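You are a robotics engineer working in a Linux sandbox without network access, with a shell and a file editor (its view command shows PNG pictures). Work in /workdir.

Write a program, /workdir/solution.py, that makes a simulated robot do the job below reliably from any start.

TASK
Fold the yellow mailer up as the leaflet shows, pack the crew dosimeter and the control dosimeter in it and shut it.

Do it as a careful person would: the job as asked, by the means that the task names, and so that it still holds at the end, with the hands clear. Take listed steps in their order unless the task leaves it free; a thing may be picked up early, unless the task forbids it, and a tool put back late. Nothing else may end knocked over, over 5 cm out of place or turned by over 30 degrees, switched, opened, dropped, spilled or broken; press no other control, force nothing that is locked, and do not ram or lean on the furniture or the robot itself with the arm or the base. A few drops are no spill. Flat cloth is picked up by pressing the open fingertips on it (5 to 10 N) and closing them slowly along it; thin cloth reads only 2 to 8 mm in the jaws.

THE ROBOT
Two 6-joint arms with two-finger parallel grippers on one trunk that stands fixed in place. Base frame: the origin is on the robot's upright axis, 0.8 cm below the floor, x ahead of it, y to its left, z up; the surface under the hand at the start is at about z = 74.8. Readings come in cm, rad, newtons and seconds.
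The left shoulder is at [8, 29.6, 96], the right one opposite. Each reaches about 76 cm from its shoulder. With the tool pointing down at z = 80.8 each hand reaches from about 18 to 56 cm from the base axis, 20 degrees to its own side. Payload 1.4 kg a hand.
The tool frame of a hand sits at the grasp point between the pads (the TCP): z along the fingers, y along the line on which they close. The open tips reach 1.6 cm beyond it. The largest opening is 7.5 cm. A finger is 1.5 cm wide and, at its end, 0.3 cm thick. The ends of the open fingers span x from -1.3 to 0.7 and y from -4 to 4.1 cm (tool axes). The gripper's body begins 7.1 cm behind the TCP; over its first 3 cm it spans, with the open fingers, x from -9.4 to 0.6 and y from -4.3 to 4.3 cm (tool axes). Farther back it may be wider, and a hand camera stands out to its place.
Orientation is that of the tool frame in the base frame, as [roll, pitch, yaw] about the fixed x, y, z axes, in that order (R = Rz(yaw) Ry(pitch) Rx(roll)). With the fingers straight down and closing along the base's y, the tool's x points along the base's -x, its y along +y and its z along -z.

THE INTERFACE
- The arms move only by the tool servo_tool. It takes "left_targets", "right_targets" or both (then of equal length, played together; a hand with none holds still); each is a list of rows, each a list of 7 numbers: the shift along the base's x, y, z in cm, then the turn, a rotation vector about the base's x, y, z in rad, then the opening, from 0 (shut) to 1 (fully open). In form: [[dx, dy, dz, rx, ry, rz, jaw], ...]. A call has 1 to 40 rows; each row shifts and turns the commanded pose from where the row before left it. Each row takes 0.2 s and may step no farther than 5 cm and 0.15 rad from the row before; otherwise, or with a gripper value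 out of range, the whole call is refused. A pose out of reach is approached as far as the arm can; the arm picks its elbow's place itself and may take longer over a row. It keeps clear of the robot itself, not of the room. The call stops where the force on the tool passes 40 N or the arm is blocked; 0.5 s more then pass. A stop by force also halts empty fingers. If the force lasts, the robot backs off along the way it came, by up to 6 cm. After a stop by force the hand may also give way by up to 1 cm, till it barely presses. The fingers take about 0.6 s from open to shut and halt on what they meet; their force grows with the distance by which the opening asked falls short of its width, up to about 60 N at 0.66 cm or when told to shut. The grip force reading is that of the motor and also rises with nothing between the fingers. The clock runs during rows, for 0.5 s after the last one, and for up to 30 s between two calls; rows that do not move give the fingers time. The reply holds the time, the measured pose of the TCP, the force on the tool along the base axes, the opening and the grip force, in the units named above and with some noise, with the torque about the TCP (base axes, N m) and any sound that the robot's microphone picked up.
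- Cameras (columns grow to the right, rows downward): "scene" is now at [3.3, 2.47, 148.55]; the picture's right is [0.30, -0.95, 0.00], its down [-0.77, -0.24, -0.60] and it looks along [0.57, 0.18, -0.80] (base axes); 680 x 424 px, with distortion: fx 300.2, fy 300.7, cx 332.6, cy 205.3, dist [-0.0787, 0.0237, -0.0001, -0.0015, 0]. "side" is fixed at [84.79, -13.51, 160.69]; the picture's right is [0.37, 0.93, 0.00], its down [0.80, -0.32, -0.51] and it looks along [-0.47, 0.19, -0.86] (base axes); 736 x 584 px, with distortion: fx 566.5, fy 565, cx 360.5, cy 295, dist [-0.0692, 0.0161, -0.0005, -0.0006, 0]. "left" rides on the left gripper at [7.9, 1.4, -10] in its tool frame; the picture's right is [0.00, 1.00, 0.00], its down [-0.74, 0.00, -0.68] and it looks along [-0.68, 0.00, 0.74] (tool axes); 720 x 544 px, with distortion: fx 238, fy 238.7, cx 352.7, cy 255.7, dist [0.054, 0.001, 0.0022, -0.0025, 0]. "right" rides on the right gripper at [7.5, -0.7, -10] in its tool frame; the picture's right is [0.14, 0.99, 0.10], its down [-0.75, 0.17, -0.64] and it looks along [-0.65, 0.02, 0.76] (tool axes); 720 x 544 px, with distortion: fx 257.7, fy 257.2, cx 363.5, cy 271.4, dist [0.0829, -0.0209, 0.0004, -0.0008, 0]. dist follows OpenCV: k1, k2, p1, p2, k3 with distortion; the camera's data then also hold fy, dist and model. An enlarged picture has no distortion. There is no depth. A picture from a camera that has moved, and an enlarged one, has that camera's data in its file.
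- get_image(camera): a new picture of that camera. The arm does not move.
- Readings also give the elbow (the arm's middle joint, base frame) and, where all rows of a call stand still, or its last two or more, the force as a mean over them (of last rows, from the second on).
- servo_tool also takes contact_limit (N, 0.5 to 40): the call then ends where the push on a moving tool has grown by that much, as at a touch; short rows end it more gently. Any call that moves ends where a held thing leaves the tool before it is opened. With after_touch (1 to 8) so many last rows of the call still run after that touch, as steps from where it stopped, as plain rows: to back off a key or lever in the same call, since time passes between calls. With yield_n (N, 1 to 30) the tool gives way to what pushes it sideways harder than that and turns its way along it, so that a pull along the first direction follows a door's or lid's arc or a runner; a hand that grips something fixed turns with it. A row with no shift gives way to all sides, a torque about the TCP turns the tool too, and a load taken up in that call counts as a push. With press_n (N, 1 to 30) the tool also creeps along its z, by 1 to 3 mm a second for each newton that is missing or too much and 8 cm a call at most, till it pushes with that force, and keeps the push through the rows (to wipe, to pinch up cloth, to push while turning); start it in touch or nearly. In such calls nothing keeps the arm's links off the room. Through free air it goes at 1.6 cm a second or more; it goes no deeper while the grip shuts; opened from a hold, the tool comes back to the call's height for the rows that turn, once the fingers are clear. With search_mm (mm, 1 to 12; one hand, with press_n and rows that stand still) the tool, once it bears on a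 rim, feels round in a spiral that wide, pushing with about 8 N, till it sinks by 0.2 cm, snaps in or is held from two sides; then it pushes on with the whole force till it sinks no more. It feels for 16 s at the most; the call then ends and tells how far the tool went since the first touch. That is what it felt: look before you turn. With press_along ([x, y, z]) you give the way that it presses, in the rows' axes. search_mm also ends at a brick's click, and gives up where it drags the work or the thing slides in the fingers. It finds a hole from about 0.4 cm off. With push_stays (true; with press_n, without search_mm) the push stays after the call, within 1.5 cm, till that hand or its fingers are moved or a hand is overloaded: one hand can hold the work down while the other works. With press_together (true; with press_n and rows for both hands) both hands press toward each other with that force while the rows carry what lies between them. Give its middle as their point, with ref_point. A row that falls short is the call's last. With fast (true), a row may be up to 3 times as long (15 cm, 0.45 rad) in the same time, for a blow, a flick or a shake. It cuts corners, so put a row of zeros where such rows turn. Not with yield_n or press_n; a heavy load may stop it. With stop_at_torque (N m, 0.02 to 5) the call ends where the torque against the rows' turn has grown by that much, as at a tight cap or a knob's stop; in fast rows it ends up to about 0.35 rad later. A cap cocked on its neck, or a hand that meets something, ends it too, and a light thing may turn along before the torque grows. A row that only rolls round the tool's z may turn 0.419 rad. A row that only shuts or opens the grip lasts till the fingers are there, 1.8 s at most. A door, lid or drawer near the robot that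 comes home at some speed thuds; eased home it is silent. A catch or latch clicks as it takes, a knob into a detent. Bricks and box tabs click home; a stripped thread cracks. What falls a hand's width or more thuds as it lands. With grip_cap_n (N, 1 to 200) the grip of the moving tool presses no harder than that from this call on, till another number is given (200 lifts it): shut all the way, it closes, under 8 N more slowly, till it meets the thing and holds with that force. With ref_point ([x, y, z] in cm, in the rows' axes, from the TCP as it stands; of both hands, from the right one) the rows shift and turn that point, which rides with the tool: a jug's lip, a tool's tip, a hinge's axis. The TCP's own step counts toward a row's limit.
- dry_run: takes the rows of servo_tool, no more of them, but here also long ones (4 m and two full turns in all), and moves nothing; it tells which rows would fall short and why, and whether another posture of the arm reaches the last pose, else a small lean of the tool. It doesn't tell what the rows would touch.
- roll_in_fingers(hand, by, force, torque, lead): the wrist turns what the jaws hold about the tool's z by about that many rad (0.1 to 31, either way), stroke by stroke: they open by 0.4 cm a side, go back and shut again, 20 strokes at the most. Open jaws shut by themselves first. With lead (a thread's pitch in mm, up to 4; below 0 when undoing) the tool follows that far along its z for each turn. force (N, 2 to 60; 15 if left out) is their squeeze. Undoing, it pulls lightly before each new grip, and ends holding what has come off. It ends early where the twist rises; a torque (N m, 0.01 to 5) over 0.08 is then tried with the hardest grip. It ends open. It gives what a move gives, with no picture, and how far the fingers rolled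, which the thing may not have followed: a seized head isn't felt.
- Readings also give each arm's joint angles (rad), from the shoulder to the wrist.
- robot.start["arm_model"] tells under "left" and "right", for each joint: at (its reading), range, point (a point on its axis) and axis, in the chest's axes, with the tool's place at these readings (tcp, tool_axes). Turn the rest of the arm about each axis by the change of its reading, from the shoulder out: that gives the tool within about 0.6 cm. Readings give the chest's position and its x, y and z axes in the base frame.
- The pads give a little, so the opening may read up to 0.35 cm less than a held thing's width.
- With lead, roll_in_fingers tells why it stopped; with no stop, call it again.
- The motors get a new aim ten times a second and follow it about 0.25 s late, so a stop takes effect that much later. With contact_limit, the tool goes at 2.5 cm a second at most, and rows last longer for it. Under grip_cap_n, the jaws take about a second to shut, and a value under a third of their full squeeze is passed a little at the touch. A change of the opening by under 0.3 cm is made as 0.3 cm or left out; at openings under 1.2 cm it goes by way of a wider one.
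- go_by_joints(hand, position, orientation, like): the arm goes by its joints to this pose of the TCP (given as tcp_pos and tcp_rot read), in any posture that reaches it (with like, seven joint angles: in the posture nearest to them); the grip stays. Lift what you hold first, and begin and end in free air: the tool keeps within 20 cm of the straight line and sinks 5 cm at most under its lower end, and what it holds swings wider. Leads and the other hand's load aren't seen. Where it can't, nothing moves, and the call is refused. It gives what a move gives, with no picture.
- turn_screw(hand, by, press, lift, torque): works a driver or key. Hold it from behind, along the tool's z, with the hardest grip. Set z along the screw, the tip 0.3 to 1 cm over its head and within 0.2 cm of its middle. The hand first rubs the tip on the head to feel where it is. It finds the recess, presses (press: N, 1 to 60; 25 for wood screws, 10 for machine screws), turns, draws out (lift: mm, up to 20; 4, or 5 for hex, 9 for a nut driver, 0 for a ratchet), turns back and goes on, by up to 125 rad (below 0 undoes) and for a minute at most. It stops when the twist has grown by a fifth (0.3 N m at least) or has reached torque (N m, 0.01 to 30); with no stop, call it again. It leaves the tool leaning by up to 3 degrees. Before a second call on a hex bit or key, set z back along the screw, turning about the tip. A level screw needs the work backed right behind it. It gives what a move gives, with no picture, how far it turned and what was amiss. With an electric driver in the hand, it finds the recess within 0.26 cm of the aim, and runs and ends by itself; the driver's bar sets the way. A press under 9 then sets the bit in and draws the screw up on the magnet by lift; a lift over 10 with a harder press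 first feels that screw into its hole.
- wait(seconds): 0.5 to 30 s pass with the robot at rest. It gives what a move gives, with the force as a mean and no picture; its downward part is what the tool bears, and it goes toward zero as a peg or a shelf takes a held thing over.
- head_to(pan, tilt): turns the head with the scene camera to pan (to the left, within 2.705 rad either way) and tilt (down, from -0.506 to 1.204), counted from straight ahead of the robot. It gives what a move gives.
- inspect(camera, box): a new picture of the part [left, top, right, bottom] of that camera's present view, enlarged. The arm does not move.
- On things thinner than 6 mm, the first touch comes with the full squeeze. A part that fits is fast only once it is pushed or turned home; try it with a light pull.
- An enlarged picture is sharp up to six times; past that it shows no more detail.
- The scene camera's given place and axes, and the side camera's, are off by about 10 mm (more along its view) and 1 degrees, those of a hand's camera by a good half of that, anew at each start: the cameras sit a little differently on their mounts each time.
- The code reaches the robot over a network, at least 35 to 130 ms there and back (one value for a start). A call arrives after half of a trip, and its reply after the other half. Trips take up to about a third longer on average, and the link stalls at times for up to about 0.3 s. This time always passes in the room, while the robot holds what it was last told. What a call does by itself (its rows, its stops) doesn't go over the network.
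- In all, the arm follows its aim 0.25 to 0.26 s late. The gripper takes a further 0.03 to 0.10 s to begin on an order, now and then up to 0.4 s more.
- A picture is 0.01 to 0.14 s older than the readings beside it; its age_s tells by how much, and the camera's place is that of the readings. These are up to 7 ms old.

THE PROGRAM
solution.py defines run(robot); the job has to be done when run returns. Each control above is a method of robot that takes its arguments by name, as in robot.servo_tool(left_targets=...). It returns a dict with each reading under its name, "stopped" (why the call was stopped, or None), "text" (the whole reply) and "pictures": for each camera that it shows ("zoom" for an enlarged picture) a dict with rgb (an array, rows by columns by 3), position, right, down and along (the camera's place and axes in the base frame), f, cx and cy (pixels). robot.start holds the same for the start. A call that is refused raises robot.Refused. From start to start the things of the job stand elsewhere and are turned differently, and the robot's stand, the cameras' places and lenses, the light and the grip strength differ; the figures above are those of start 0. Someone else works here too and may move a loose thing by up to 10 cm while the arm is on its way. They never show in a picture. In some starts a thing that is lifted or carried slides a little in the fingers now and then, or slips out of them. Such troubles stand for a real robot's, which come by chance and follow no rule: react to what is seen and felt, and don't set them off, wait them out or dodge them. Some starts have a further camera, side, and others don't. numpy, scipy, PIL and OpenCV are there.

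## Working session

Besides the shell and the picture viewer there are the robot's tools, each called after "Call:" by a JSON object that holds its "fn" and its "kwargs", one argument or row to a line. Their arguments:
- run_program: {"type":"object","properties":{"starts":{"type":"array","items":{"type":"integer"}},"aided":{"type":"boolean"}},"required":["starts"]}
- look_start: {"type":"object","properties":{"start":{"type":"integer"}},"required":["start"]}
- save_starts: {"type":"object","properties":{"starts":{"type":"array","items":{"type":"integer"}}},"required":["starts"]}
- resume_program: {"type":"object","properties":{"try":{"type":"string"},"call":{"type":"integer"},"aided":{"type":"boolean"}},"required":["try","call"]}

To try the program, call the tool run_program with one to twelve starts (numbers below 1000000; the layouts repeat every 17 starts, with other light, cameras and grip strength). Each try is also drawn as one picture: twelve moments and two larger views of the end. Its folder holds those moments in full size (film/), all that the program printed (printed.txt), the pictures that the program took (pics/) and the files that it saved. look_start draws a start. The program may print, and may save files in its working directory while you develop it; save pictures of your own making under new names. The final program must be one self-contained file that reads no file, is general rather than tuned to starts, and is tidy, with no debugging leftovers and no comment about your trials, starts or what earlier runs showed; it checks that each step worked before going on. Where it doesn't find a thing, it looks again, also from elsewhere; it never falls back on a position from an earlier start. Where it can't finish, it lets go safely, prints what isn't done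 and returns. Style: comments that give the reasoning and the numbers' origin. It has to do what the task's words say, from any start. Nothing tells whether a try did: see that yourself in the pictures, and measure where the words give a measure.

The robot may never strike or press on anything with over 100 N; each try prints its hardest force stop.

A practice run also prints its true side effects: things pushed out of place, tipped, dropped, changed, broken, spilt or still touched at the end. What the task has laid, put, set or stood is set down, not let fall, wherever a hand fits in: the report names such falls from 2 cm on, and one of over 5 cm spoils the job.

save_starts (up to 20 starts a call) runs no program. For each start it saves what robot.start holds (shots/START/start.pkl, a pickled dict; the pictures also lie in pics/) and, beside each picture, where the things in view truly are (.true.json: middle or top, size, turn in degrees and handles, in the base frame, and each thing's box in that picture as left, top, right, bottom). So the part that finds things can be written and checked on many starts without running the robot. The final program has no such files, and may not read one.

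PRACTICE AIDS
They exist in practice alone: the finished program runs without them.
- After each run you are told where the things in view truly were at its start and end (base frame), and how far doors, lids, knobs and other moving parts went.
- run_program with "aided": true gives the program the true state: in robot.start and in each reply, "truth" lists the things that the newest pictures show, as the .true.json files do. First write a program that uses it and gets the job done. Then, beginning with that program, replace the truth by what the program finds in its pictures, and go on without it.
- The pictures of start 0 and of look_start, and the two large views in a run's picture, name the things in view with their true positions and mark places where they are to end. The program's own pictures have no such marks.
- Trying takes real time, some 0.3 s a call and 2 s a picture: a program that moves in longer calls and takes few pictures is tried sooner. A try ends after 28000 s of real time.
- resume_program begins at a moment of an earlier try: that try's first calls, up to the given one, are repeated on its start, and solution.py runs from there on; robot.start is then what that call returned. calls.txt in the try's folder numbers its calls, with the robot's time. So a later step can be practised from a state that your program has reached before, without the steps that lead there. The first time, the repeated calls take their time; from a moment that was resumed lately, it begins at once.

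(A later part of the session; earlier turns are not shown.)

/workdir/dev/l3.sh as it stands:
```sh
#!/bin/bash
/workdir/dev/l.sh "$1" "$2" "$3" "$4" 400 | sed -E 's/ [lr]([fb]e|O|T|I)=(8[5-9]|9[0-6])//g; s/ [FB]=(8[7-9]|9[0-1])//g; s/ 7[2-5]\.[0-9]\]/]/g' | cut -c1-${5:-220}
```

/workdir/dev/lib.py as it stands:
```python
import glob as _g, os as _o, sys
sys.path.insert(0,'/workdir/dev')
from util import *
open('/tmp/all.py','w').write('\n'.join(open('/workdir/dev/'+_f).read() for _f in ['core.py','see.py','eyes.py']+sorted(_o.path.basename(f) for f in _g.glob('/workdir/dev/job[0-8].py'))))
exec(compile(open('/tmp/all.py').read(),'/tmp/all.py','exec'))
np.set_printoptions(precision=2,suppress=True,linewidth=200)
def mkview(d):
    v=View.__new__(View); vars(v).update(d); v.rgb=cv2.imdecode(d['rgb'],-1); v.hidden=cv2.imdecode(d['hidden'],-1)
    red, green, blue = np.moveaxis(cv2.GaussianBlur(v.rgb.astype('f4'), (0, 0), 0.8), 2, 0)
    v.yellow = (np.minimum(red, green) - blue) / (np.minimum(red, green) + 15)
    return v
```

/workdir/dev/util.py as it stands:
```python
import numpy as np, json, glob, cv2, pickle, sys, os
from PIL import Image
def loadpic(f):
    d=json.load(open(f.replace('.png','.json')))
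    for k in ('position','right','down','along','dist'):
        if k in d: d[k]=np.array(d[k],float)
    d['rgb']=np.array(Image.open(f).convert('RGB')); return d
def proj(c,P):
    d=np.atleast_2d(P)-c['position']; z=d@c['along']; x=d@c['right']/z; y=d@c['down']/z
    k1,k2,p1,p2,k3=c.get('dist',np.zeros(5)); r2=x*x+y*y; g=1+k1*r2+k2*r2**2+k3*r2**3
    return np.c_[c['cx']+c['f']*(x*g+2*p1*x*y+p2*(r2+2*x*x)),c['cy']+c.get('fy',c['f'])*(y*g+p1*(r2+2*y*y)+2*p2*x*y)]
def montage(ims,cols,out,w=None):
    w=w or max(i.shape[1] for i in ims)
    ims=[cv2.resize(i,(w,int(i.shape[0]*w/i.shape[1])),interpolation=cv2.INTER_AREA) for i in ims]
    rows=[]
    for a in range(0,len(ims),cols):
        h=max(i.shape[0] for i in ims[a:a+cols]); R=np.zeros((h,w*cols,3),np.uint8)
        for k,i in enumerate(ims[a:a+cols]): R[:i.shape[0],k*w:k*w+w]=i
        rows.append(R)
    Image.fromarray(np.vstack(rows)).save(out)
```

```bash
            rig.move({s: self.grip_brick(s, frame)}, hold=1, grip_cap_n=20)
        width, up = rig.reading(s).gap, frame.place(s, rig.tip(s))[2] - 0.7
        try:
            if loaded():  # low over the table, so that it would not fall far
                rig.move({s: [self.grip_brick(s, frame, 1.8), beside(1.8)]}, speed=10, hold=0.2)
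            if loaded():
                self.look(PLACE)
                rig.move({s: [beside(H + 2.8), inside(H + 2.8)]}, speed=10)
                if loaded():
                    set_down([inside(0.8), inside(0.45, 0.3)])
                rig.move({s: [inside(H, -2, 2), beside(H + 2)]}, speed=10)
        finally:
            if loaded():
                set_down([self.eased(s)._replace(pos=np.r_[rig.pose(s).pos[:2], beside(up + 0.3).pos[2]])])
        rig.move({s: self.lifted(s, 2) + [self.parked(s)]}, speed=15, hold=0.2)

    def packed(self, name):
        """Whether a quarter or more of the dosimeter's top, of some 40 square cm, shows over the box's floor."""
        box = self.look(dict(PLACE, lid=8, tuck=8))
        coloured = from_above(self.views[0], tint(self.views[0], name, self.hue), box['z'] + THICK) > 0.1
        return (coloured & drawn([corners(box)['floor']])).sum() * CELL ** 2 > 10

    def pack(self, name):
        self.let_go()
        if not self.halves:
            half = 1 if self.dosimeter('crew').foot[1] < self.dosimeter('control').foot[1] else -1
            self.halves = dict(crew=half, control=-half)
        for _ in range(6):
            if self.packed(name):
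                return
            brick = self.dosimeter(name)
            side = brick.foot[1] - self.box['y']
            # The hand needs 20 between it and the box's middle, and its camera has to stay ahead of the robot's beam.
            if self.approach(brick)[0] > 0.15 and abs(side) > 20 and brick.foot[0] > BEAM + 18:
                self.carry(name, brick)
            else:
                self.shove(brick, (max(41, self.free(-30, 30)[0] + 7), self.box['y'] + 29 * np.sign(side)))
        raise Failed(f'the {name} dosimeter does not get into the box')

    # ------------------------------------------------------------ the lid

    @property
    def closed(self):
        """The lid's angle from upright."""
        return self.box['back'] + self.box['lid'] - 90

    def lid_frame(self, closed=0):
        """The frame that has the lid upright over the back wall, when it is in fact closed by that angle."""
        _, W, H = self.sizes
        frame = self.frame()
        frame.origin += H * cosd(self.box['back']) * frame.axes[:, 1]
        return frame.swung((0, W / 2, H), closed)

    def take_lid(self, s):
        """Comes down over the tuck flap and pinches the lid's upper edge, drawing it 10 degrees forward into reach."""
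        self.let_go()
        self.look(dict(PLACE, lid=8, tuck=5), dict(front=90, back=89))
        L, W, H = self.sizes

        def at(up, opened):
            place = (L / 2 - 4 + 1.5 * up, W / 2 + opened * W * sind(10 - self.closed), H + W - 2 + up)
            return self.lid_frame(10).at(s, place, 48, 0, -90, 5 * opened)

        self.rig.move({s: [at(4, 1), at(0, 1)]})
        self.pinch(s, [at(0, opened) for opened in (0.7, 0.35, 0)], FULL_GRIP, 'lid')
        self.holder = s, 'lid'
        self.look(dict(PLACE, lid=5), dict(lid=11, tuck=0))

    def fold_wing(self, s):
        """Sweeps a fingertip round the wing's crease, as for the ears, while the other hand holds the lid."""
        self.take_lid(-s)
        rig, (L, W, H), frame, wing = self.rig, self.sizes, self.lid_frame(self.closed), ('wing', s)

        def at(a, r=H - 2.2):
            u, v = r * cosd(a) + 0.6 * sind(a), r * sind(a) - 0.4 * cosd(a)
            return frame.at(s, (L / 2 - 0.82 + u, W / 2 - v, H + 0.58 * W), 58, np.interp(a, (20, 150), (-5, 30)), -90)

        rig.move({s: [at(-10, 11), at(-18, 7), at(-45, H - 1.4)]})
        rig.move({s: [at(a) for a in range(0, 169, 24)]}, speed=6)
        rig.wait(SET - 2)
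        rig.move({s: [at(a) for a in (140, 115, 90)] + [at(35, 8), self.aside(s)]}, speed=10, hold=0.2)
        box = self.look({**PLACE, 'lid': 5, wing: 10}, {wing: 92}, scan={wing: range(0, 110, 12)})
        require(box[wing] > 75, f'the {HAND[s]} wing does not stay folded')

    def fold_tuck(self, s):
        """Pinches the tuck flap and bends it past square. The wrist tips by 75 degrees; the lid leans back for more."""
        self.take_front(-s)
        rig, (L, W, H) = self.rig, self.sizes

        def at(closed, tipped, up=0, gap=0):
            frame = self.lid_frame(closed).swung((0, W / 2, H + W - 0.2), tipped - closed)
            return frame.at(s, (L / 2 - 6.5 + up, W / 2, H + W + 1.1 + up), 32, 0, -90, gap)

        tipped = max(10, self.closed + self.box['tuck'])
        above = at(self.closed, tipped, 5, 5)
        rig.move({s: [moved(above, -8 * s * Y), above, at(self.closed, tipped, 0, 5)]})
        self.pinch(s, at(self.closed, tipped), FULL_GRIP, 'tuck flap')
        rig.move({s: [at(-15, max(tipped, 25)), at(-40, 55), at(-42, 75)]}, speed=6, hold=2)
        # The lid is drawn forward again as far as the wrist allows, and let go about where both creases rest.
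        closed = max((c for c in range(-15, 25, 5) if min(leeway(s, at(c, c + 48, up)) for up in (0, 4.5)) > 0.12),
                     default=-20)
        rig.move({s: [at(-20, 60), at(closed, closed + 48)]}, speed=6, hold=1)
        leaving = [at(closed - 12, closed + 44, up, gap) for up, gap in ((0, 0), (0, 4), (4.5, 4))]
        rig.move({s: leaving + [self.aside(s)]}, hold=0.2)
        expected = dict(back=89, lid=closed - 18, tuck=60)
        box = self.look(dict(PLACE, lid=10, tuck=10), expected, scan=dict(tuck=(0, 30, 60)))
        require(box['tuck'] > 45, 'the tuck flap does not stay folded')

    def view_lid(self, s):
        """Measures the lid from the side, by a hand's camera: from above, a half open lid has a shut one's outline."""
        self.rig.move({s: self.frame().at(s, (self.box['L'] / 2 + 12, 0, 5), 32, 0, -90, 7.5)}, hold=0.4)
        self.look(dict(PLACE, lid=10, tuck=12), scan=dict(lid=range(-10, 91, 10), tuck=(30, 60, 90)), hand=s)

    def astride(self, s, closed, folded, push=(0, 0, 0), off=0.1):
        """The jaws astride the tuck flap's crease, one fingertip on the flap and the other on or over the lid."""
        _, W, H = self.sizes
        crease = (0, W / 2, H + 0.3) + (W - 0.2) * forward(closed)  # a leaning fingertip's corner hangs 0.3 lower
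        on_flap = crease + 2.6 * forward(closed + folded) + off * forward(closed + folded - 90)
        _, v, z = crease - 3.2 * forward(closed) + off * forward(closed - 90) - on_flap
        frame, gap = self.lid_frame().swung(on_flap, max(-5, np.degrees(np.arctan2(z, v)))), min(np.hypot(v, z), 5.2)
        aim = reachable(s, [frame.at(s, on_flap + gap / 2 * Y, lean, 0, -90, gap) for lean in range(36, 67, 6)])
        return aim._replace(push=self.frame().axes @ push)

    def shut_lid(self, s):
        """One finger lowers the lid while the other steers the tuck flap in behind the front wall."""
        self.let_go()
        self.view_lid(-s)
        rig, (_, W, H) = self.rig, self.sizes

        def clearing(by):
            """How far the lid is closed when the flap, hanging straight down, clears the front wall by that much."""
            return np.degrees(np.arccos((H - 0.55 + by) / (W - 0.2)))

        def stop(behind, out=0, up=0, push=0):
            """The other hand's fingertip behind the back wall, to take the push on the flap."""
            place = (out - 0.5, W / 2 + 0.4 + behind, H - 1.6 + up)
            return self.lid_frame().at(-s, place, 42, 0, -90, push=-push * Y)

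        start = self.astride(s, self.closed, self.box['tuck'], off=2)
        rig.move({s: [moved(start, Z - 12 * s * Y), start]})
        for closed, folded in zip(np.linspace(self.closed, clearing(3), 4), (62, 70, 76, 80)):
            rig.move({s: self.astride(s, closed, folded, -Z)}, speed=6)
        rig.move({-s: [stop(3, 14, 3), stop(3), stop(1.5)]})
        rig.move({-s: stop(0)}, speed=4)
        for by, tipped in (2.3, 150), (1.6, 168), (1, 184), (0, 186), (-1.1, 184):
            steering = self.astride(s, clearing(by), tipped - clearing(by), (0, 2.5, -1.5))
            rig.move({s: steering, -s: stop(0, push=2.5)}, speed=4)
        for by, folded in (-1.4, 60), (-2, 30), (-3, 15):  # the flap's finger swings out over the front wall
            rig.move({s: self.astride(s, clearing(by), folded, -2 * Z), -s: stop(0.3)}, speed=4)
        rig.move({s: self.astride(s, 90, 0, -6 * Z)}, speed=3)
        rig.wait(SET + 3)
        rig.move({s: self.lifted(s, 4) + [self.aside(s)], -s: [stop(2), stop(2, 2, 4), self.aside(-s)]}, speed=6)
        self.box.update(lid=90, tuck=90)
        self.view_lid(-s)
        require(self.closed > 84, 'the lid does not stay shut')
        rig.move({hand: self.parked(hand) for hand in SIDES})
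E
cat > job3.py <<'E'

# The steps, in the leaflet's order.
STEPS = [('find the mailer', Job.survey),
         ('make room', Job.make_room),
         ('slide the blank within reach', Job.slide),
         ('fold the front and back walls', Job.fold_walls),
         ('turn the mailer round', Job.turn_round),
         ('fold the right ears', Job.fold_ears, RIGHT),
         ('fold the left ears', Job.fold_ears, LEFT),
         ('raise the left wall', Job.raise_side, LEFT),
         ('lock the left wall', Job.roll_side, LEFT),
         ('lean the lid back', Job.lean_lid, RIGHT),
         ('raise the right wall', Job.raise_side, RIGHT),
         ('lock the right wall', Job.roll_side, RIGHT),
         ('pack the crew dosimeter', Job.pack, 'crew'),
         ('pack the control dosimeter', Job.pack, 'control'),
         ('fold the right wing', Job.fold_wing, RIGHT),
         ('fold the left wing', Job.fold_wing, LEFT),
         ('fold the tuck flap', Job.fold_tuck, RIGHT),
         ('shut the lid', Job.shut_lid, RIGHT)]
TRIES = 3


def run(robot):
    job = Job(robot)
    for i, (_, step, *arguments) in enumerate(STEPS):
        for _ in range(TRIES):
            try:
                step(job, *arguments)
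                break
            except (Failed, robot.Refused) as trouble:
                print(f'Letting go: {trouble}.')
                job.stand_back()
        else:
            print('Not done: ' + ', '.join(what for what, *_ in STEPS[i:]) + '.')
            return
    print('The mailer is folded, packed and shut.')
E
python3 - <<'E'
from ed import *
sub('core.py','SIDES = (-1, 1)\nHAND = {-1: \'left\', 1: \'right\'}',"SIDES = LEFT, RIGHT = -1, 1\nHAND = {LEFT: 'left', RIGHT: 'right'}")
sub('core.py',"TIP = 1.6  # from the TCP to the fingertips\n","TIP = 1.6  # from the TCP to the fingertips\nFULL_GRIP = 200  # the grip cap that means none\n")
sub('core.py',"self.heard = 0  # clicks","self.clicks = 0")
sub('core.py',"self.heard +=","self.clicks +=")
span('see.py',"    def support(self","def fit(",'''    def support(self, state, within=1.5):
        """On how many of the outline's points the picture agrees to within so many pixels, and how many are in view."""
        _, pixels, normals = self.rim(corners(state))
        if len(pixels) < 2:
            return 0, 0
        found, clear = self.edges(pixels, normals, within + 2)
        return (clear & (np.linalg.norm(found - pixels, axis=1) < within)).sum(), len(pixels)


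''')
span('see.py',"    def rim(self","    def edges(",'''    def rim(self, panels):
        """Points on the card's outline against the background: as weights on its corners, as pixels, and their
        outward normals in the picture."""
        points = np.vstack(list(panels.values()))
        cover, found, first = np.zeros_like(self.hidden), [], 0
        for ring in panels.values():
            counts = 1 + (np.linalg.norm(np.roll(ring, -1, 0) - ring, axis=1) / 0.45).astype(int)
            edge = np.repeat(np.arange(len(ring)), counts)
            share = np.concatenate([np.arange(n) / n for n in counts])[:, None]
            start, end = np.eye(len(points))[first + edge], np.eye(len(points))[first + (edge + 1) % len(ring)]
            cv2.fillPoly(cover, [np.round(self.project((start + share * (end - start)) @ points)[0]).astype('i4')], 1)
            weights = start + (share + 0.5 / counts[edge, None]) * (end - start)
            pixels, seen = self.project(weights @ points)
            along = self.project((weights + 1e-3 * (end - start)) @ points)[0] - pixels
            normals = along[:, ::-1] * [-1, 1] / (np.linalg.norm(along, axis=1)[:, None] + 1e-12)
            found.append((weights[seen], pixels[seen], normals[seen]))
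            first += len(ring)
        weights, pixels, normals = (np.concatenate(part) for part in zip(*found))
        if len(pixels) < 2:
            return weights[:0], pixels[:0], normals[:0]
        # An edge belongs to the outline where card covers one side of it and not the other.
        near = self.sample(cover, pixels[:, None] + normals[:, None] * np.c_[[-5, -2.5, 2.5, 5]], cv2.INTER_NEAREST)
        side = (near.astype(int) @ [1, 1, -1, -1] / 2).astype(int)
        keep = ((side != 0) & (self.sample(self.hidden, pixels, cv2.INTER_NEAREST) == 0)
                & (np.minimum(pixels, self.size - pixels).min(1) > 6))
        return weights[keep], pixels[keep], (normals * side[:, None])[keep]

''')
sub('see.py',"weights, pixels, normals, _ = view.rim(panels)","weights, pixels, normals = view.rim(panels)")
sub('see.py',"sum(view.support(found).values())[0]","view.support(found)[0]")
sub('eyes.py',"sum(view.support(state).values())","view.support(state)")
sub('eyes.py',"        self.head = head(placed)\n","        self.head, self.trusted = head(placed), True\n")
sub('harness.py',"vec(self.agreed,0)","vec(self.views[0].support(self.box,2.5),0)")
sub('mock.py',"j.held=None","j.holder=None; j.rig.force=lambda s:99*Z; j.rig.clicks=2")
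sub('mock.py',"def mlook(self,doubts,expected={},hands=(),scan={}):","def mlook(self,doubts,expected={},scan={},hand=None):")
sub('mock.py',"('pinch','press')","('pinch','pin','bear')")
E
python3 mock.py; python3 mk.py ..; python3 -m pyflakes /tmp/all.py 2>&1 | head; awk 'length>120{print FILENAME":"FNR": "length}' core.py see.py eyes.py job?.py | tr '\n' ' '
```

```text
fold_walls:18 0.1 (((18.4, 11.8, 5.8), 75, 35, 37), -1, array([0.71, 1.17, 0.92, 1.44, 1.99, 0.79]))
shut_lid:16 0.07 (((18.4, 11.8, 5.8), 75, 41, 44), 1, array([ 0.16,  0.85,  0.74,  1.47,  0.73, -1.33]))
python3.13: No module named pyflakes
core.py:77: 127 core.py:125: 125 core.py:176: 126 core.py:180: 126 core.py:187: 130 see.py:167: 124 see.py:186: 130 see.py:197: 124 see.py:276: 136 see.py:280: 136 see.py:287: 134 eyes.py:4: 137 eyes.py:9: 128 eyes.py:98: 126 eyes.py:99: 130 eyes.py:106: 124 
```

Call:
{"fn": "run_program", "kwargs": {
  "starts": [35,36,55,40,41,43,44,45],
  "aided": true
}}

```text
start 35: the program ran to its end; ended at 427 s after 204 calls; force stops 0; side effects: none; picture: runs/068_start35/film.png
truly, at the start (base frame, cm): yellow mailer middle [34.0, 6.8, 74.6], turned 158.0 degrees; crew dosimeter middle [48.6, 28.5, 75.5], turned -20.0 degrees; yellow mailer inside top [33.8, 6.4, 74.7], turned 158.0 degrees; control dosimeter middle [38.6, -32.6, 75.5], turned -73.0 degrees; yellow mailer front wall middle [37.1, 14.8, 74.6], turned to 0.0 degrees (shut 90.0, open 0.0); yellow mailer right front ear middle [27.6, 18.5, 74.6], turned to -0.0 degrees (shut 90.0, open 0.0); yellow mailer right outer wall middle [24.0, 10.7, 74.6], turned to -0.0 degrees (shut 90.0, open 0.0); yellow mailer left front ear middle [46.6, 10.9, 74.6], turned to -0.0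 degrees (shut 90.0, open 0.0); yellow mailer right wall top middle [21.3, 11.8, 74.6], turned to -0.0 degrees (shut 90.0, open 0.0); yellow mailer lid middle [27.6, -9.3, 74.6], turned to -0.0 degrees (shut 90.0, open 0.0); yellow mailer right inner wall middle [18.6, 12.9, 74.6], turned to -0.0 degrees (shut 90.0, open 0.0); yellow mailer right lid wing middle [19.0, -6.2, 74.6], turned to 0.0 degrees (shut 90.0, open 0.0); yellow mailer tuck flap middle [24.5, -17.0, 74.6], turned to -0.0 degrees (shut 90.0, open 0.0); yellow mailer left outer wall middle [43.9, 2.8, 74.6], turned to -0.0 degrees (shut 90.0, open 0.0); yellow mailer back wall middle [30.7, -1.3, 74.6], turned to -0.0 degrees (shut 90.0, open 0.0); yellow mailer left lid wing middle [36.0, -12.9, 74.6], turned to 0.0 degrees (shut 90.0, open 0.0)
truly, at the end (base frame, cm): yellow mailer middle [23.2, 27.2, 80.9], turned -92.0 degrees; crew dosimeter middle [55.5, 28.6, 75.5], turned -20.0 degrees; yellow mailer inside top [23.3, 27.2, 80.5], turned -92.0 degrees; control dosimeter middle [39.5, -46.4, 75.5], turned -94.0 degrees; yellow mailer left front ear middle [26.3, 34.8, 86.2], turned to 87.0 degrees (shut 90.0, open 0.0); yellow mailer left inner wall middle [29.6, 36.0, 81.7], turned to 74.2 degrees (shut 90.0, open 0.0); yellow mailer left wall top middle [28.1, 38.3, 81.5], turned to 23.0 degrees (shut 90.0, open 0.0); yellow mailer left outer wall middle [25.7, 36.7, 81.2], turned to 52.5 degrees (shut 90.0, open 0.0); yellow mailer front wall middle [24.6, 27.1, 88.4], turned to 62.6 degrees (shut 90.0, open 0.0); yellow mailer left back ear middle [27.0, 34.8, 77.5], turned to 88.2 degrees (shut 90.0, open 0.0); yellow mailer left lid wing middle [35.8, 35.8, 75.3], turned to 8.7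 degrees (shut 90.0, open 0.0); yellow mailer lid middle [35.2, 26.7, 75.0], turned to 7.2 degrees (shut 90.0, open 0.0); yellow mailer right front ear middle [25.7, 19.8, 86.2], turned to 98.8 degrees (shut 90.0, open 0.0); yellow mailer back wall middle [26.7, 27.0, 74.8], turned to 78.5 degrees (shut 90.0, open 0.0); yellow mailer tuck flap middle [43.5, 26.4, 75.6], turned to 4.6 degrees (shut 90.0, open 0.0); yellow mailer right back ear middle [26.4, 19.5, 77.5], turned to 92.3 degrees (shut 90.0, open 0.0)
truly, parts that move: yellow mailer front wall turns from 90 (shut) to 0 (open) degrees: 0 at the start, 0 to 121.1 on the way, 62.6 at the end; yellow mailer right front ear turns from 90 (shut) to 0 (open) degrees: -0 at the start, -0 to 163.2 on the way, 98.8 at the end; yellow mailer right outer wall turns from 90 (shut) to 0 (open) degrees: -0 at the start, -74.4 to 1 on the way, -32.8 at the end; yellow mailer left front ear turns from 90 (shut) to 0 (open) degrees: -0 at the start, -0 to 163.8 on the way, 87 at the end; yellow mailer right wall top turns from 90 (shut) to 0 (open) degrees: -0 at the start, -0.6 to 24.6 on the way, 11.4 at the end; yellow mailer lid turns from 90 (shut) to 0 (open) degrees: -0 at the start, -0 to 27.6 on the way, 7.2 at the end; yellow mailer right inner wall turns from 90 (shut) to 0 (open) degrees: -0 at the start, -0.1 to 155.5 on the way, 88.7 at the end; yellow mailer right lid wing turns from 90 (shut) to 0 (open) degrees: 0 at the start, 0 to 1.4 on the way, 1.4 at the end
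FAILED [23.2 27.2 80.9] -92/82 F=63 B=78 lid=7 tuck=5 lfe=87 lbe=88 lO=52 lT=23 lI=74 lW=9 rfe=99 rbe=92 ['roll_side-1: a move fell short (out of reach)', 'roll_side-1: a move fell short (out of reach)', 'roll_side-1: the front wall is not in the jaws']

start 36: the program ran to its end; ended at 742 s after 352 calls; force stops 0; side effects: none; picture: runs/068_start36/film.png
truly, at the start (base frame, cm): yellow mailer middle [41.5, 1.8, 74.5], turned -86.0 degrees; crew dosimeter middle [55.3, 28.2, 75.4], turned -135.0 degrees; yellow mailer inside top [42.0, 1.9, 74.6], turned -86.0 degrees; control dosimeter middle [35.5, -31.3, 75.4], turned 84.0 degrees; yellow mailer left inner wall middle [40.5, 18.2, 74.5], turned to 0.0 degrees (shut 90.0, open 0.0); yellow mailer left wall top middle [40.7, 15.5, 74.5], turned to 0.0 degrees (shut 90.0, open 0.0); yellow mailer left front ear middle [32.0, 12.0, 74.5], turned to -0.0 degrees (shut 90.0, open 0.0); yellow mailer right inner wall middle [42.6, -14.6, 74.5], turned to 0.0 degrees (shut 90.0, open 0.0); yellow mailer left outer wall middle [40.9, 12.6, 74.5], turned to 0.0 degrees (shut 90.0, open 0.0); yellow mailer right front ear middle [33.3, -9.5, 74.5], turned to -0.0 degrees (shut 90.0, open 0.0)
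truly, at the end (base frame, cm): yellow mailer middle [39.7, 0.1, 74.5], turned -90.0 degrees; crew dosimeter middle [39.1, 3.1, 75.6], turned 179.0 degrees; yellow mailer inside top [40.1, 0.1, 74.6], turned -90.0 degrees; control dosimeter middle [39.3, -2.7, 75.6], turned 2.0 degrees; yellow mailer left wall top middle [39.7, 8.1, 79.7], turned to 89.2 degrees (shut 90.0, open 0.0); yellow mailer left front ear middle [36.1, 8.1, 77.0], turned to 89.6 degrees (shut 90.0, open 0.0)
truly, parts that move: yellow mailer left inner wall turns from 90 (shut) to 0 (open) degrees: 0 at the start, 0 to 104.5 on the way, 90 at the end; yellow mailer left wall top turns from 90 (shut) to 0 (open) degrees: 0 at the start, 0 to 103.3 on the way, 89.2 at the end; yellow mailer left front ear turns from 90 (shut) to 0 (open) degrees: -0 at the start, -0 to 164.2 on the way, 89.6 at the end; yellow mailer right inner wall turns from 90 (shut) to 0 (open) degrees: 0 at the start, 0 to 107.5 on the way, 91.5 at the end; yellow mailer left outer wall turns from 90 (shut) to 0 (open) degrees: 0 at the start, -2 to 90.5 on the way, 89.5 at the end; yellow mailer right front ear turns from 90 (shut) to 0 (open) degrees: -0 at the start, -0 to 161.7 on the way, 89.6 at the end; yellow mailer front wall turns from 90 (shut) to 0 (open) degrees: 0 at the start, -0.2 to 120.2 on the way, 89.1 at the end; yellow mailer left back ear turns from 90 (shut) to 0 (open) degrees: 0 at the start, -9.7 to 153.8 on the way, 89.6 at the end
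DONE [39.7 0.1 74.5] -90/0 lfe=90 lT=89 []

start 55: the program ran to its end; ended at 414 s after 199 calls; force stops 1, the hardest at 44 N; side effects: none; picture: runs/068_start55/film.png
truly, at the start (base frame, cm): yellow mailer middle [34.5, 8.2, 73.1], turned 167.0 degrees; crew dosimeter middle [39.2, 33.5, 74.0], turned 178.0 degrees; yellow mailer inside top [34.4, 7.7, 73.2], turned 167.0 degrees; control dosimeter middle [24.7, -35.6, 74.0], turned 143.0 degrees; yellow mailer lid middle [30.3, -9.6, 73.1], turned to 0.0 degrees (shut 90.0, open 0.0); yellow mailer left lid wing middle [39.1, -12.0, 73.1], turned to 0.0 degrees (shut 90.0, open 0.0); yellow mailer tuck flap middle [28.3, -18.1, 73.1], turned to -0.0 degrees (shut 90.0, open 0.0); yellow mailer back wall middle [32.4, -0.8, 73.1], turned to -0.0 degrees (shut 90.0, open 0.0); yellow mailer right lid wing middle [21.3, -7.8, 73.1], turned to 0.0 degrees (shut 90.0, open 0.0); yellow mailer left back ear middle [42.5, -3.0, 73.1], turned to 0.0 degrees (shut 90.0, open 0.0); yellow mailer right front ear middle [26.5, 19.3, 73.1], turned to -0.0 degrees (shut 90.0, open 0.0); yellow mailer front wall middle [36.6, 17.1, 73.1], turned to 0.0 degrees (shut 90.0, open 0.0); yellow mailer right outer wall middle [24.1, 10.6, 73.1], turned to -0.0 degrees (shut 90.0, open 0.0); yellow mailer right wall top middle [21.1, 11.3, 73.1], turned to -0.0 degrees (shut 90.0, open 0.0); yellow mailer right back ear middle [22.3, 1.8, 73.1], turned to 0.0 degrees (shut 90.0, open 0.0); yellow mailer right inner wall middle [18.2, 12.0, 73.1], turned to -0.0 degrees (shut 90.0, open 0.0)
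truly, at the end (base frame, cm): yellow mailer middle [40.5, 1.9, 73.1], turned -84.0 degrees; crew dosimeter middle [40.0, 40.8, 74.0], turned -170.0 degrees; yellow mailer inside top [41.0, 1.9, 73.2], turned -84.0 degrees; control dosimeter middle [24.7, -35.6, 74.0], turned 143.0 degrees; yellow mailer right inner wall middle [42.2, -14.8, 73.2], turned to -0.0 degrees (shut 90.0, open 0.0); yellow mailer right wall top middle [41.9, -11.8, 73.2], turned to 0.1 degrees (shut 90.0, open 0.0); yellow mailer left wall top middle [39.5, 12.5, 78.3], turned to 23.4 degrees (shut 90.0, open 0.0); yellow mailer right front ear middle [36.1, -6.6, 76.8], turned to 80.7 degrees (shut 90.0, open 0.0); yellow mailer left inner wall middle [39.7, 10.6, 80.6], turned to 48.5 degrees (shut 90.0, open 0.0); yellow mailer left outer wall middle [39.6, 11.1, 75.6], turned to 60.3 degrees (shut 90.0, open 0.0); yellow mailer right outer wall middle [41.6, -8.7, 73.2], turned to 0.4 degrees (shut 90.0, open 0.0); yellow mailer left front ear middle [34.6, 8.5, 76.8], turned to 97.9 degrees (shut 90.0, open 0.0); yellow mailer right lid wing middle [49.1, -6.4, 85.3], turned to 0.0 degrees (shut 90.0, open 0.0); yellow mailer left lid wing middle [47.3, 11.7, 85.3], turned to -1.0 degrees (shut 90.0, open 0.0); yellow mailer left back ear middle [43.8, 10.1, 76.3], turned to 85.0 degrees (shut 90.0, open 0.0); yellow mailer right back ear middle [45.3, -5.2, 76.3], turned to 91.4 degrees (shut 90.0, open 0.0)
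truly, parts that move: yellow mailer lid turns from 90 (shut) to 0 (open) degrees: 0 at the start, 0 to 24.9 on the way, 6.8 at the end; yellow mailer left lid wing turns from 90 (shut) to 0 (open) degrees: 0 at the start, -1.1 to 0 on the way, -1 at the end; yellow mailer tuck flap turns from 90 (shut) to 0 (open) degrees: -0 at the start, -17.6 to 17.5 on the way, 4.9 at the end; yellow mailer back wall turns from 90 (shut) to 0 (open) degrees: -0 at the start, -0 to 145.3 on the way, 80.1 at the end; yellow mailer right lid wing turns from 90 (shut) to 0 (open) degrees: 0 at the start, 0 to 0 on the way, 0 at the end; yellow mailer left back ear turns from 90 (shut) to 0 (open) degrees: 0 at the start, -9.9 to 147 on the way, 85 at the end; yellow mailer right front ear turns from 90 (shut) to 0 (open) degrees: -0 at the start, -0 to 160.6 on the way, 80.7 at the end; yellow mailer front wall turns from 90 (shut) to 0 (open) degrees: 0 at the start, 0 to 121 on the way, 89 at the end
FAILED [40.5 1.9 73.1] -84/0 lfe=98 lbe=85 lO=60 lT=23 lI=48 rfe=81 rbe=91 ['roll_side-1: a move fell short (out of reach)', 'roll_side-1: a move fell short (stopped in row 10 (left hand): the force on the tool passed its limit at 44 N (the readings are from after the stop); the commanded pose is now the measured one)', 'roll_side-1: a move fell short (out of reach)']

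start 40: the program ran to its end; ended at 790 s after 362 calls; force stops 0; side effects: none; picture: runs/068_start40/film.png
truly, at the start (base frame, cm): yellow mailer middle [38.7, -3.1, 73.4], turned -80.0 degrees; crew dosimeter middle [51.8, 21.9, 74.2], turned 178.0 degrees; yellow mailer inside top [39.2, -3.1, 73.5], turned -80.0 degrees; control dosimeter middle [52.6, -33.0, 74.2], turned 44.0 degrees; yellow mailer left inner wall middle [35.8, 13.0, 73.4], turned to 0.0 degrees (shut 90.0, open 0.0); yellow mailer left wall top middle [36.3, 10.3, 73.4], turned to 0.0 degrees (shut 90.0, open 0.0); yellow mailer left outer wall middle [36.8, 7.6, 73.4], turned to 0.0 degrees (shut 90.0, open 0.0); yellow mailer left back ear middle [45.4, 9.1, 73.4], turned to 0.0 degrees (shut 90.0, open 0.0); yellow mailer left front ear middle [28.2, 6.0, 73.4], turned to -0.0 degrees (shut 90.0, open 0.0); yellow mailer left lid wing middle [54.8, 9.3, 73.4], turned to 0.0 degrees (shut 90.0, open 0.0); yellow mailer back wall middle [47.5, -1.6, 73.4], turned to -0.0 degrees (shut 90.0, open 0.0); yellow mailer front wall middle [30.0, -4.7, 73.4], turned to 0.0 degrees (shut 90.0, open 0.0); yellow mailer lid middle [56.2, 0.0, 73.4], turned to -0.0 degrees (shut 90.0, open 0.0); yellow mailer right outer wall middle [40.7, -13.8, 73.4], turned to 0.0 degrees (shut 90.0, open 0.0); yellow mailer right back ear middle [49.3, -12.3, 73.4], turned to 0.0 degrees (shut 90.0, open 0.0); yellow mailer tuck flap middle [64.5, 1.5, 73.4], turned to -0.0 degrees (shut 90.0, open 0.0)
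truly, at the end (base frame, cm): yellow mailer middle [39.1, -0.7, 73.4], turned -90.0 degrees; crew dosimeter middle [38.3, 2.3, 74.4], turned 177.0 degrees; yellow mailer inside top [39.6, -0.7, 73.5], turned -90.0 degrees; control dosimeter middle [37.8, -3.5, 74.4], turned -2.0 degrees
truly, parts that move: yellow mailer left inner wall turns from 90 (shut) to 0 (open) degrees: 0 at the start, 0 to 107 on the way, 85.4 at the end; yellow mailer left wall top turns from 90 (shut) to 0 (open) degrees: 0 at the start, 0 to 101.9 on the way, 93.8 at the end; yellow mailer left outer wall turns from 90 (shut) to 0 (open) degrees: 0 at the start, 0 to 90.6 on the way, 89.5 at the end; yellow mailer left back ear turns from 90 (shut) to 0 (open) degrees: 0 at the start, -1 to 139.5 on the way, 89.6 at the end; yellow mailer left front ear turns from 90 (shut) to 0 (open) degrees: -0 at the start, -0 to 158.7 on the way, 89.6 at the end; yellow mailer left lid wing turns from 90 (shut) to 0 (open) degrees: 0 at the start, 0 to 134.2 on the way, 88.8 at the end; yellow mailer back wall turns from 90 (shut) to 0 (open) degrees: -0 at the start, -0 to 145.1 on the way, 91.4 at the end; yellow mailer front wall turns from 90 (shut) to 0 (open) degrees: 0 at the start, 0 to 120.3 on the way, 89 at the end
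DONE [39.1 -0.7 73.4] -90/0  ['fold_wing1: the right wing does not stay folded']

start 41: the program ran to its end; ended at 821 s after 382 calls; force stops 0; side effects: none; picture: runs/068_start41/film.png
truly, at the start (base frame, cm): yellow mailer middle [40.1, -6.8, 74.1], turned -136.0 degrees; crew dosimeter middle [52.9, 24.5, 74.9], turned -6.0 degrees; yellow mailer inside top [40.4, -7.1, 74.2], turned -136.0 degrees; control dosimeter middle [25.9, -36.6, 74.9], turned -35.0 degrees; yellow mailer right back ear middle [37.7, -20.8, 74.1], turned to 0.0 degrees (shut 90.0, open 0.0); yellow mailer right lid wing middle [44.8, -26.1, 74.1], turned to 0.0 degrees (shut 90.0, open 0.0); yellow mailer right inner wall middle [28.0, -18.4, 74.1], turned to 0.0 degrees (shut 90.0, open 0.0); yellow mailer right wall top middle [29.9, -16.6, 74.1], turned to 0.0 degrees (shut 90.0, open 0.0); yellow mailer right outer wall middle [31.8, -14.7, 74.1], turned to 0.0 degrees (shut 90.0, open 0.0); yellow mailer back wall middle [46.0, -12.9, 74.1], turned to -0.0 degrees (shut 90.0, open 0.0); yellow mailer lid middle [51.8, -19.0, 74.1], turned to 0.0 degrees (shut 90.0, open 0.0); yellow mailer right front ear middle [26.0, -8.7, 74.1], turned to -0.0 degrees (shut 90.0, open 0.0); yellow mailer front wall middle [34.2, -0.7, 74.1], turned to 0.0 degrees (shut 90.0, open 0.0); yellow mailer left front ear middle [42.5, 7.2, 74.1], turned to -0.0 degrees (shut 90.0, open 0.0); yellow mailer tuck flap middle [57.5, -24.8, 74.1], turned to -0.0 degrees (shut 90.0, open 0.0); yellow mailer left outer wall middle [48.3, 1.1, 74.1], turned to 0.0 degrees (shut 90.0, open 0.0)
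truly, at the end (base frame, cm): yellow mailer middle [39.4, -0.7, 74.1], turned -89.0 degrees; crew dosimeter middle [38.8, 2.2, 75.1], turned 3.0 degrees; yellow mailer inside top [39.8, -0.7, 74.2], turned -89.0 degrees; control dosimeter middle [38.7, -4.0, 75.1], turned 3.0 degrees; yellow mailer left wall top middle [39.3, 8.1, 79.0], turned to 87.5 degrees (shut 90.0, open 0.0); yellow mailer left front ear middle [35.8, 8.0, 76.4], turned to 89.5 degrees (shut 90.0, open 0.0)
truly, parts that move: yellow mailer right back ear turns from 90 (shut) to 0 (open) degrees: 0 at the start, -6.9 to 148.7 on the way, 89.5 at the end; yellow mailer right lid wing turns from 90 (shut) to 0 (open) degrees: 0 at the start, 0 to 142.6 on the way, 88.1 at the end; yellow mailer right inner wall turns from 90 (shut) to 0 (open) degrees: 0 at the start, -0.1 to 107.9 on the way, 91.1 at the end; yellow mailer right wall top turns from 90 (shut) to 0 (open) degrees: 0 at the start, -1 to 103.3 on the way, 88.7 at the end; yellow mailer right outer wall turns from 90 (shut) to 0 (open) degrees: 0 at the start, 0 to 90.6 on the way, 89.5 at the end; yellow mailer back wall turns from 90 (shut) to 0 (open) degrees: -0 at the start, -0 to 143.7 on the way, 91.1 at the end; yellow mailer lid turns from 90 (shut) to 0 (open) degrees: 0 at the start, -39.4 to 90.9 on the way, 90.9 at the end; yellow mailer right front ear turns from 90 (shut) to 0 (open) degrees: -0 at the start, -0 to 165.5 on the way, 89.5 at the end
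DONE [39.4 -0.7 74.1] -89/0 lfe=90 lT=88 ['fold_wing1: the right wing does not stay folded', 'fold_wing-1: the left wing does not stay folded', 'shut_lid1: the lid does not stay shut']

start 43: the program ran to its end; ended at 845 s after 386 calls; force stops 0; side effects: none; picture: runs/068_start43/film.png
truly, at the start (base frame, cm): yellow mailer middle [39.1, 1.0, 73.5], turned -139.0 degrees; crew dosimeter middle [61.1, -29.0, 74.3], turned -17.0 degrees; yellow mailer inside top [39.4, 0.7, 73.6], turned -139.0 degrees; control dosimeter middle [48.5, 25.6, 74.3], turned 27.0 degrees; yellow mailer right lid wing middle [43.9, -18.7, 73.5], turned to 0.0 degrees (shut 90.0, open 0.0); yellow mailer right back ear middle [36.7, -12.7, 73.5], turned to 0.0 degrees (shut 90.0, open 0.0); yellow mailer right inner wall middle [26.8, -9.7, 73.5], turned to 0.0 degrees (shut 90.0, open 0.0); yellow mailer left front ear middle [41.5, 14.7, 73.5], turned to -0.0 degrees (shut 90.0, open 0.0)
truly, at the end (base frame, cm): yellow mailer middle [36.7, 0.2, 73.5], turned -82.0 degrees; crew dosimeter middle [36.6, -2.5, 74.5], turned 7.0 degrees; yellow mailer inside top [37.2, 0.3, 73.6], turned -82.0 degrees; control dosimeter middle [35.3, 3.4, 74.5], turned 7.0 degrees; yellow mailer left wall top middle [35.6, 8.2, 78.7], turned to 88.0 degrees (shut 90.0, open 0.0); yellow mailer right wall top middle [37.9, -7.7, 78.7], turned to 87.6 degrees (shut 90.0, open 0.0); yellow mailer right front ear middle [34.3, -8.2, 76.0], turned to 89.6 degrees (shut 90.0, open 0.0); yellow mailer left outer wall middle [35.5, 8.4, 76.1], turned to 89.5 degrees (shut 90.0, open 0.0); yellow mailer left inner wall middle [35.6, 7.9, 76.2], turned to 91.5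 degrees (shut 90.0, open 0.0); yellow mailer left back ear middle [39.1, 8.7, 75.9], turned to 89.6 degrees (shut 90.0, open 0.0); yellow mailer right outer wall middle [37.9, -7.9, 76.1], turned to 89.5 degrees (shut 90.0, open 0.0); yellow mailer left lid wing middle [35.5, 7.6, 76.6], turned to 88.5 degrees (shut 90.0, open 0.0); yellow mailer left front ear middle [32.0, 7.6, 76.0], turned to 89.6 degrees (shut 90.0, open 0.0); yellow mailer right inner wall middle [37.8, -7.4, 76.2], turned to 92.2 degrees (shut 90.0, open 0.0); yellow mailer right lid wing middle [37.7, -7.1, 76.6], turned to 90.5 degrees (shut 90.0, open 0.0); yellow mailer right back ear middle [41.4, -7.2, 75.9], turned to 89.6 degrees (shut 90.0, open 0.0)
truly, parts that move: yellow mailer right lid wing turns from 90 (shut) to 0 (open) degrees: 0 at the start, 0 to 152.3 on the way, 90.5 at the end; yellow mailer right back ear turns from 90 (shut) to 0 (open) degrees: 0 at the start, -9.5 to 150.2 on the way, 89.6 at the end; yellow mailer right inner wall turns from 90 (shut) to 0 (open) degrees: 0 at the start, 0 to 103.3 on the way, 92.2 at the end; yellow mailer left front ear turns from 90 (shut) to 0 (open) degrees: -0 at the start, -0 to 163.6 on the way, 89.6 at the end; yellow mailer front wall turns from 90 (shut) to 0 (open) degrees: 0 at the start, 0 to 120.4 on the way, 89.4 at the end; yellow mailer left outer wall turns from 90 (shut) to 0 (open) degrees: 0 at the start, 0 to 90.6 on the way, 89.5 at the end; yellow mailer right front ear turns from 90 (shut) to 0 (open) degrees: -0 at the start, -0 to 171.4 on the way, 89.6 at the end; yellow mailer left wall top turns from 90 (shut) to 0 (open) degrees: 0 at the start, -0.4 to 103.1 on the way, 88 at the end
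FAILED [36.7 0.2 73.5] -82/0 lfe=90 lbe=90 lO=90 lT=88 lI=92 lW=88 rfe=90 rbe=90 rO=90 rT=88 rI=92 rW=90 ['shut_lid1: the lid does not stay shut', 'shut_lid1: the lid does not stay shut', 'shut_lid1: the lid does not stay shut']

start 44: the program ran to its end; ended at 699 s after 337 calls; force stops 0; side effects: none; picture: runs/068_start44/film.png
truly, at the start (base frame, cm): yellow mailer middle [37.0, 8.6, 74.0], turned 136.0 degrees; crew dosimeter middle [31.6, 36.1, 74.7], turned -143.0 degrees; yellow mailer inside top [36.7, 8.2, 74.1], turned 136.0 degrees; control dosimeter middle [37.7, -18.5, 74.7], turned -109.0 degrees; yellow mailer left lid wing middle [31.3, -11.5, 74.0], turned to 0.0 degrees (shut 90.0, open 0.0); yellow mailer left back ear middle [38.8, -5.6, 74.0], turned to 0.0 degrees (shut 90.0, open 0.0); yellow mailer lid middle [24.4, -4.5, 74.0], turned to 0.0 degrees (shut 90.0, open 0.0); yellow mailer back wall middle [30.7, 2.0, 74.0], turned to -0.0 degrees (shut 90.0, open 0.0); yellow mailer tuck flap middle [18.4, -10.7, 74.0], turned to -0.0 degrees (shut 90.0, open 0.0); yellow mailer left outer wall middle [45.2, 0.6, 74.0], turned to 0.0 degrees (shut 90.0, open 0.0); yellow mailer left wall top middle [47.4, -1.5, 74.0], turned to 0.0 degrees (shut 90.0, open 0.0); yellow mailer left inner wall middle [49.5, -3.5, 74.0], turned to 0.0 degrees (shut 90.0, open 0.0); yellow mailer right lid wing middle [17.1, 2.2, 74.0], turned to 0.0 degrees (shut 90.0, open 0.0); yellow mailer right back ear middle [22.8, 9.8, 74.0], turned to 0.0 degrees (shut 90.0, open 0.0); yellow mailer left front ear middle [51.2, 7.3, 74.0], turned to -0.0 degrees (shut 90.0, open 0.0); yellow mailer right outer wall middle [28.8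, 16.5, 74.0], turned to 0.0 degrees (shut 90.0, open 0.0)
truly, at the end (base frame, cm): yellow mailer middle [38.0, 0.1, 74.0], turned -91.0 degrees; crew dosimeter middle [37.2, 3.8, 74.9], turned 178.0 degrees; yellow mailer inside top [38.5, 0.1, 74.1], turned -91.0 degrees; control dosimeter middle [37.6, -2.2, 74.9], turned -179.0 degrees; yellow mailer right wall top middle [37.9, -8.2, 79.6], turned to 87.6 degrees (shut 90.0, open 0.0); yellow mailer right front ear middle [34.4, -8.2, 76.6], turned to 89.6 degrees (shut 90.0, open 0.0); yellow mailer left wall top middle [38.1, 8.5, 79.6], turned to 89.5 degrees (shut 90.0, open 0.0); yellow mailer left front ear middle [34.6, 8.5, 76.6], turned to 89.6 degrees (shut 90.0, open 0.0); yellow mailer right outer wall middle [37.9, -8.5, 76.8], turned to 89.6 degrees (shut 90.0, open 0.0); yellow mailer right inner wall middle [37.9, -8.0, 76.8], turned to 92.5 degrees (shut 90.0, open 0.0)
truly, parts that move: yellow mailer left lid wing turns from 90 (shut) to 0 (open) degrees: 0 at the start, 0 to 155.1 on the way, 92.1 at the end; yellow mailer left back ear turns from 90 (shut) to 0 (open) degrees: 0 at the start, -10 to 151.1 on the way, 89.6 at the end; yellow mailer lid turns from 90 (shut) to 0 (open) degrees: 0 at the start, -39.9 to 91.5 on the way, 91.5 at the end; yellow mailer back wall turns from 90 (shut) to 0 (open) degrees: -0 at the start, -0 to 145.3 on the way, 90.4 at the end; yellow mailer tuck flap turns from 90 (shut) to 0 (open) degrees: -0 at the start, -17.7 to 131.8 on the way, 88 at the end; yellow mailer left outer wall turns from 90 (shut) to 0 (open) degrees: 0 at the start, 0 to 90.5 on the way, 89.5 at the end; yellow mailer left wall top turns from 90 (shut) to 0 (open)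 degrees: 0 at the start, 0 to 102.7 on the way, 89.5 at the end; yellow mailer left inner wall turns from 90 (shut) to 0 (open) degrees: 0 at the start, 0 to 106.2 on the way, 89.8 at the end
DONE [38.0 0.1 74.0] -91/0 lfe=90 lT=90 rfe=90 rO=90 rT=88 rI=92 []

start 45: the program ran to its end; ended at 730 s after 342 calls; force stops 0; side effects: none; picture: runs/068_start45/film.png
truly, at the start (base frame, cm): yellow mailer middle [48.1, -3.7, 73.1], turned -156.0 degrees; crew dosimeter middle [46.0, 21.0, 73.9], turned 113.0 degrees; yellow mailer inside top [48.2, -4.1, 73.2], turned -156.0 degrees; control dosimeter middle [42.7, -33.2, 73.9], turned -131.0 degrees; yellow mailer right inner wall middle [32.2, -10.7, 73.1], turned to 0.0 degrees (shut 90.0, open 0.0); yellow mailer right wall top middle [34.7, -9.6, 73.1], turned to 0.0 degrees (shut 90.0, open 0.0); yellow mailer right outer wall middle [37.3, -8.5, 73.1], turned to -0.0 degrees (shut 90.0, open 0.0); yellow mailer right back ear middle [40.9, -15.8, 73.1], turned to 0.0 degrees (shut 90.0, open 0.0); yellow mailer right front ear middle [34.3, -0.9, 73.1], turned to -0.0 degrees (shut 90.0, open 0.0); yellow mailer right lid wing middle [45.4, -23.2, 73.1], turned to 0.0 degrees (shut 90.0, open 0.0); yellow mailer back wall middle [51.4, -11.3, 73.1], turned to -0.0 degrees (shut 90.0, open 0.0); yellow mailer front wall middle [44.7, 3.9, 73.1], turned to 0.0 degrees (shut 90.0, open 0.0); yellow mailer lid middle [54.7, -18.8, 73.1], turned to -0.0 degrees (shut 90.0, open 0.0); yellow mailer tuck flap middle [57.9, -26.0, 73.1], turned to -0.0 degrees (shut 90.0, open 0.0); yellow mailer left outer wall middle [58.8, 1.0, 73.1], turned to -0.0 degrees (shut 90.0, open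 0.0); yellow mailer left back ear middle [61.8, -6.6, 73.1], turned to 0.0 degrees (shut 90.0, open 0.0)
truly, at the end (base frame, cm): yellow mailer middle [41.2, 0.4, 73.1], turned -88.0 degrees; crew dosimeter middle [42.3, 4.1, 74.1], turned -176.0 degrees; yellow mailer inside top [41.6, 0.4, 73.2], turned -88.0 degrees; control dosimeter middle [42.6, -2.2, 74.1], turned -171.0 degrees
truly, parts that move: yellow mailer right inner wall turns from 90 (shut) to 0 (open) degrees: 0 at the start, 0 to 110.5 on the way, 92.4 at the end; yellow mailer right wall top turns from 90 (shut) to 0 (open) degrees: 0 at the start, 0 to 102.9 on the way, 87.5 at the end; yellow mailer right outer wall turns from 90 (shut) to 0 (open) degrees: -0 at the start, -0.7 to 90.6 on the way, 89.5 at the end; yellow mailer right back ear turns from 90 (shut) to 0 (open) degrees: 0 at the start, -9.7 to 139.1 on the way, 89.5 at the end; yellow mailer right front ear turns from 90 (shut) to 0 (open) degrees: -0 at the start, -0 to 161.7 on the way, 89.5 at the end; yellow mailer right lid wing turns from 90 (shut) to 0 (open) degrees: 0 at the start, 0 to 154.9 on the way, 92.2 at the end; yellow mailer back wall turns from 90 (shut) to 0 (open) degrees: -0 at the start, -0.1 to 145 on the way, 91.5 at the end; yellow mailer front wall turns from 90 (shut) to 0 (open) degrees: 0 at the start, 0 to 106.3 on the way, 89 at the end
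DONE [41.2 0.4 73.1] -88/0  ['fold_wing1: the right wing does not stay folded']
```

```bash
cd /workdir/dev; for r in 35 55; do ./l3.sh 068_start$r roll_side-1 zzz zzzz 230 | sed -n '2,8p'; done; grep -h -A1 "IK!" ../runs/068*/log.txt | grep IK | sort | uniq -c; grep -n -i "reach" ../runs/068_start35/calls.txt | head -3 | cut -c1-400; python3 - <<'E'
from lib import *
for r in (35,55):
    Hs=pickle.load(open(f'/workdir/runs/068_start{r}/hist.pkl','rb')); C=pickle.load(open(f'/workdir/runs/068_start{r}/check.pkl','rb'))['roll_side-1']; j=C[1]['job']; print(r,[round(float(j['box'][k]),1) for k in 'LWHxyz'],j['home'])
E
```

```text
358 roll_side:15 l e[.2 .0 .7] F[0 0 0] :: [37.2 4.6] -92/0 lO=42
361 roll_side:16 l e[1.8 2.6 -.1] F[2 9 2] :: [37.9 3.9] -97/1 lO=76 lT=-6 lI=-6
363 roll_side:20 l e[.2 .5 .4] F[1 2 2] g5.5 :: [37.2 3.9] -93/0 B=73 lT=40 lI=43 lW=9
365 roll_side:21 l e[.9 -.9 2.1] F[-5 1 10] g3.22 :: [37.5 3.9] -94/0 B=74 lfe=103 lT=16 lI=99 lW=9
367 roll_side:26 l e[.9 -1.3 1.9] F[-3 5 7] g2.99 :: [37.5 3.9] -94/0 B=74 lfe=109 lT=12 lI=108 lW=9
369 roll_side:27 l e[1.1 -1.6 2.3] F[-4 0 13] g2.81 :: [37.6 3.8] -94/0 B=75 lfe=106 lT=13 lI=110 lW=9
371 roll_side:30 l e[1.1 -1.4 2.3] F[-4 2 10] g2.24 :: [37.6 3.8] -94/0 B=76 lT=16 lI=111 lW=9
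327 roll_side:15 l e[-.4 -.0 .1] F[0 2 0] :: [39.6 .0] -89/0 B=62 lbe=79 lO=42
330 roll_side:16 l e[-.5 .0 -.6] F[-1 1 0] :: [39.6 .0] -89/0 lT=3 lI=2
332 roll_side:20 l e[-.2 -.4 .6] F[-2 3 5] g5.49 :: [39.7 -.1] -90/0 B=64 lfe=113 lbe=102 lT=22 lI=57
334 roll_side:21 l e[1.4 -1.5 3.7] F[-7 6 18] g3.25 :: [40.8 -.9] -94/0 B=64 lfe=171 lbe=107 lT=14 lI=68
335 roll_side:26 l e[1.5 -2.3 3.6] F[-6 1 13] g2.34 :: [40.9 -.9] -94/0 B=65 lfe=168 lbe=110 lT=14 lI=68
338 roll_side:27 l e[1.9 -3.7 3.6] F[0 -2 9] :: [41.3 -.6] -93/0 F=84 B=69 lid=6 lfe=157 lbe=127 lO=100 lT=20 lI=62
339 roll_side:30 l e[1.9 -3.8 3.4] F[-2 -2 12] :: [41.3 -.6] -93/0 F=83 B=71 lid=6 lfe=163 lbe=132 lO=102 lT=20 lI=62
35 [16.1, 12.2, 5.6, 37.2, 4.8, 74.2] (37, 6)
55 [15.8, 12.8, 5.7, 39.1, -1.0, 73.0] (39, 0)
```

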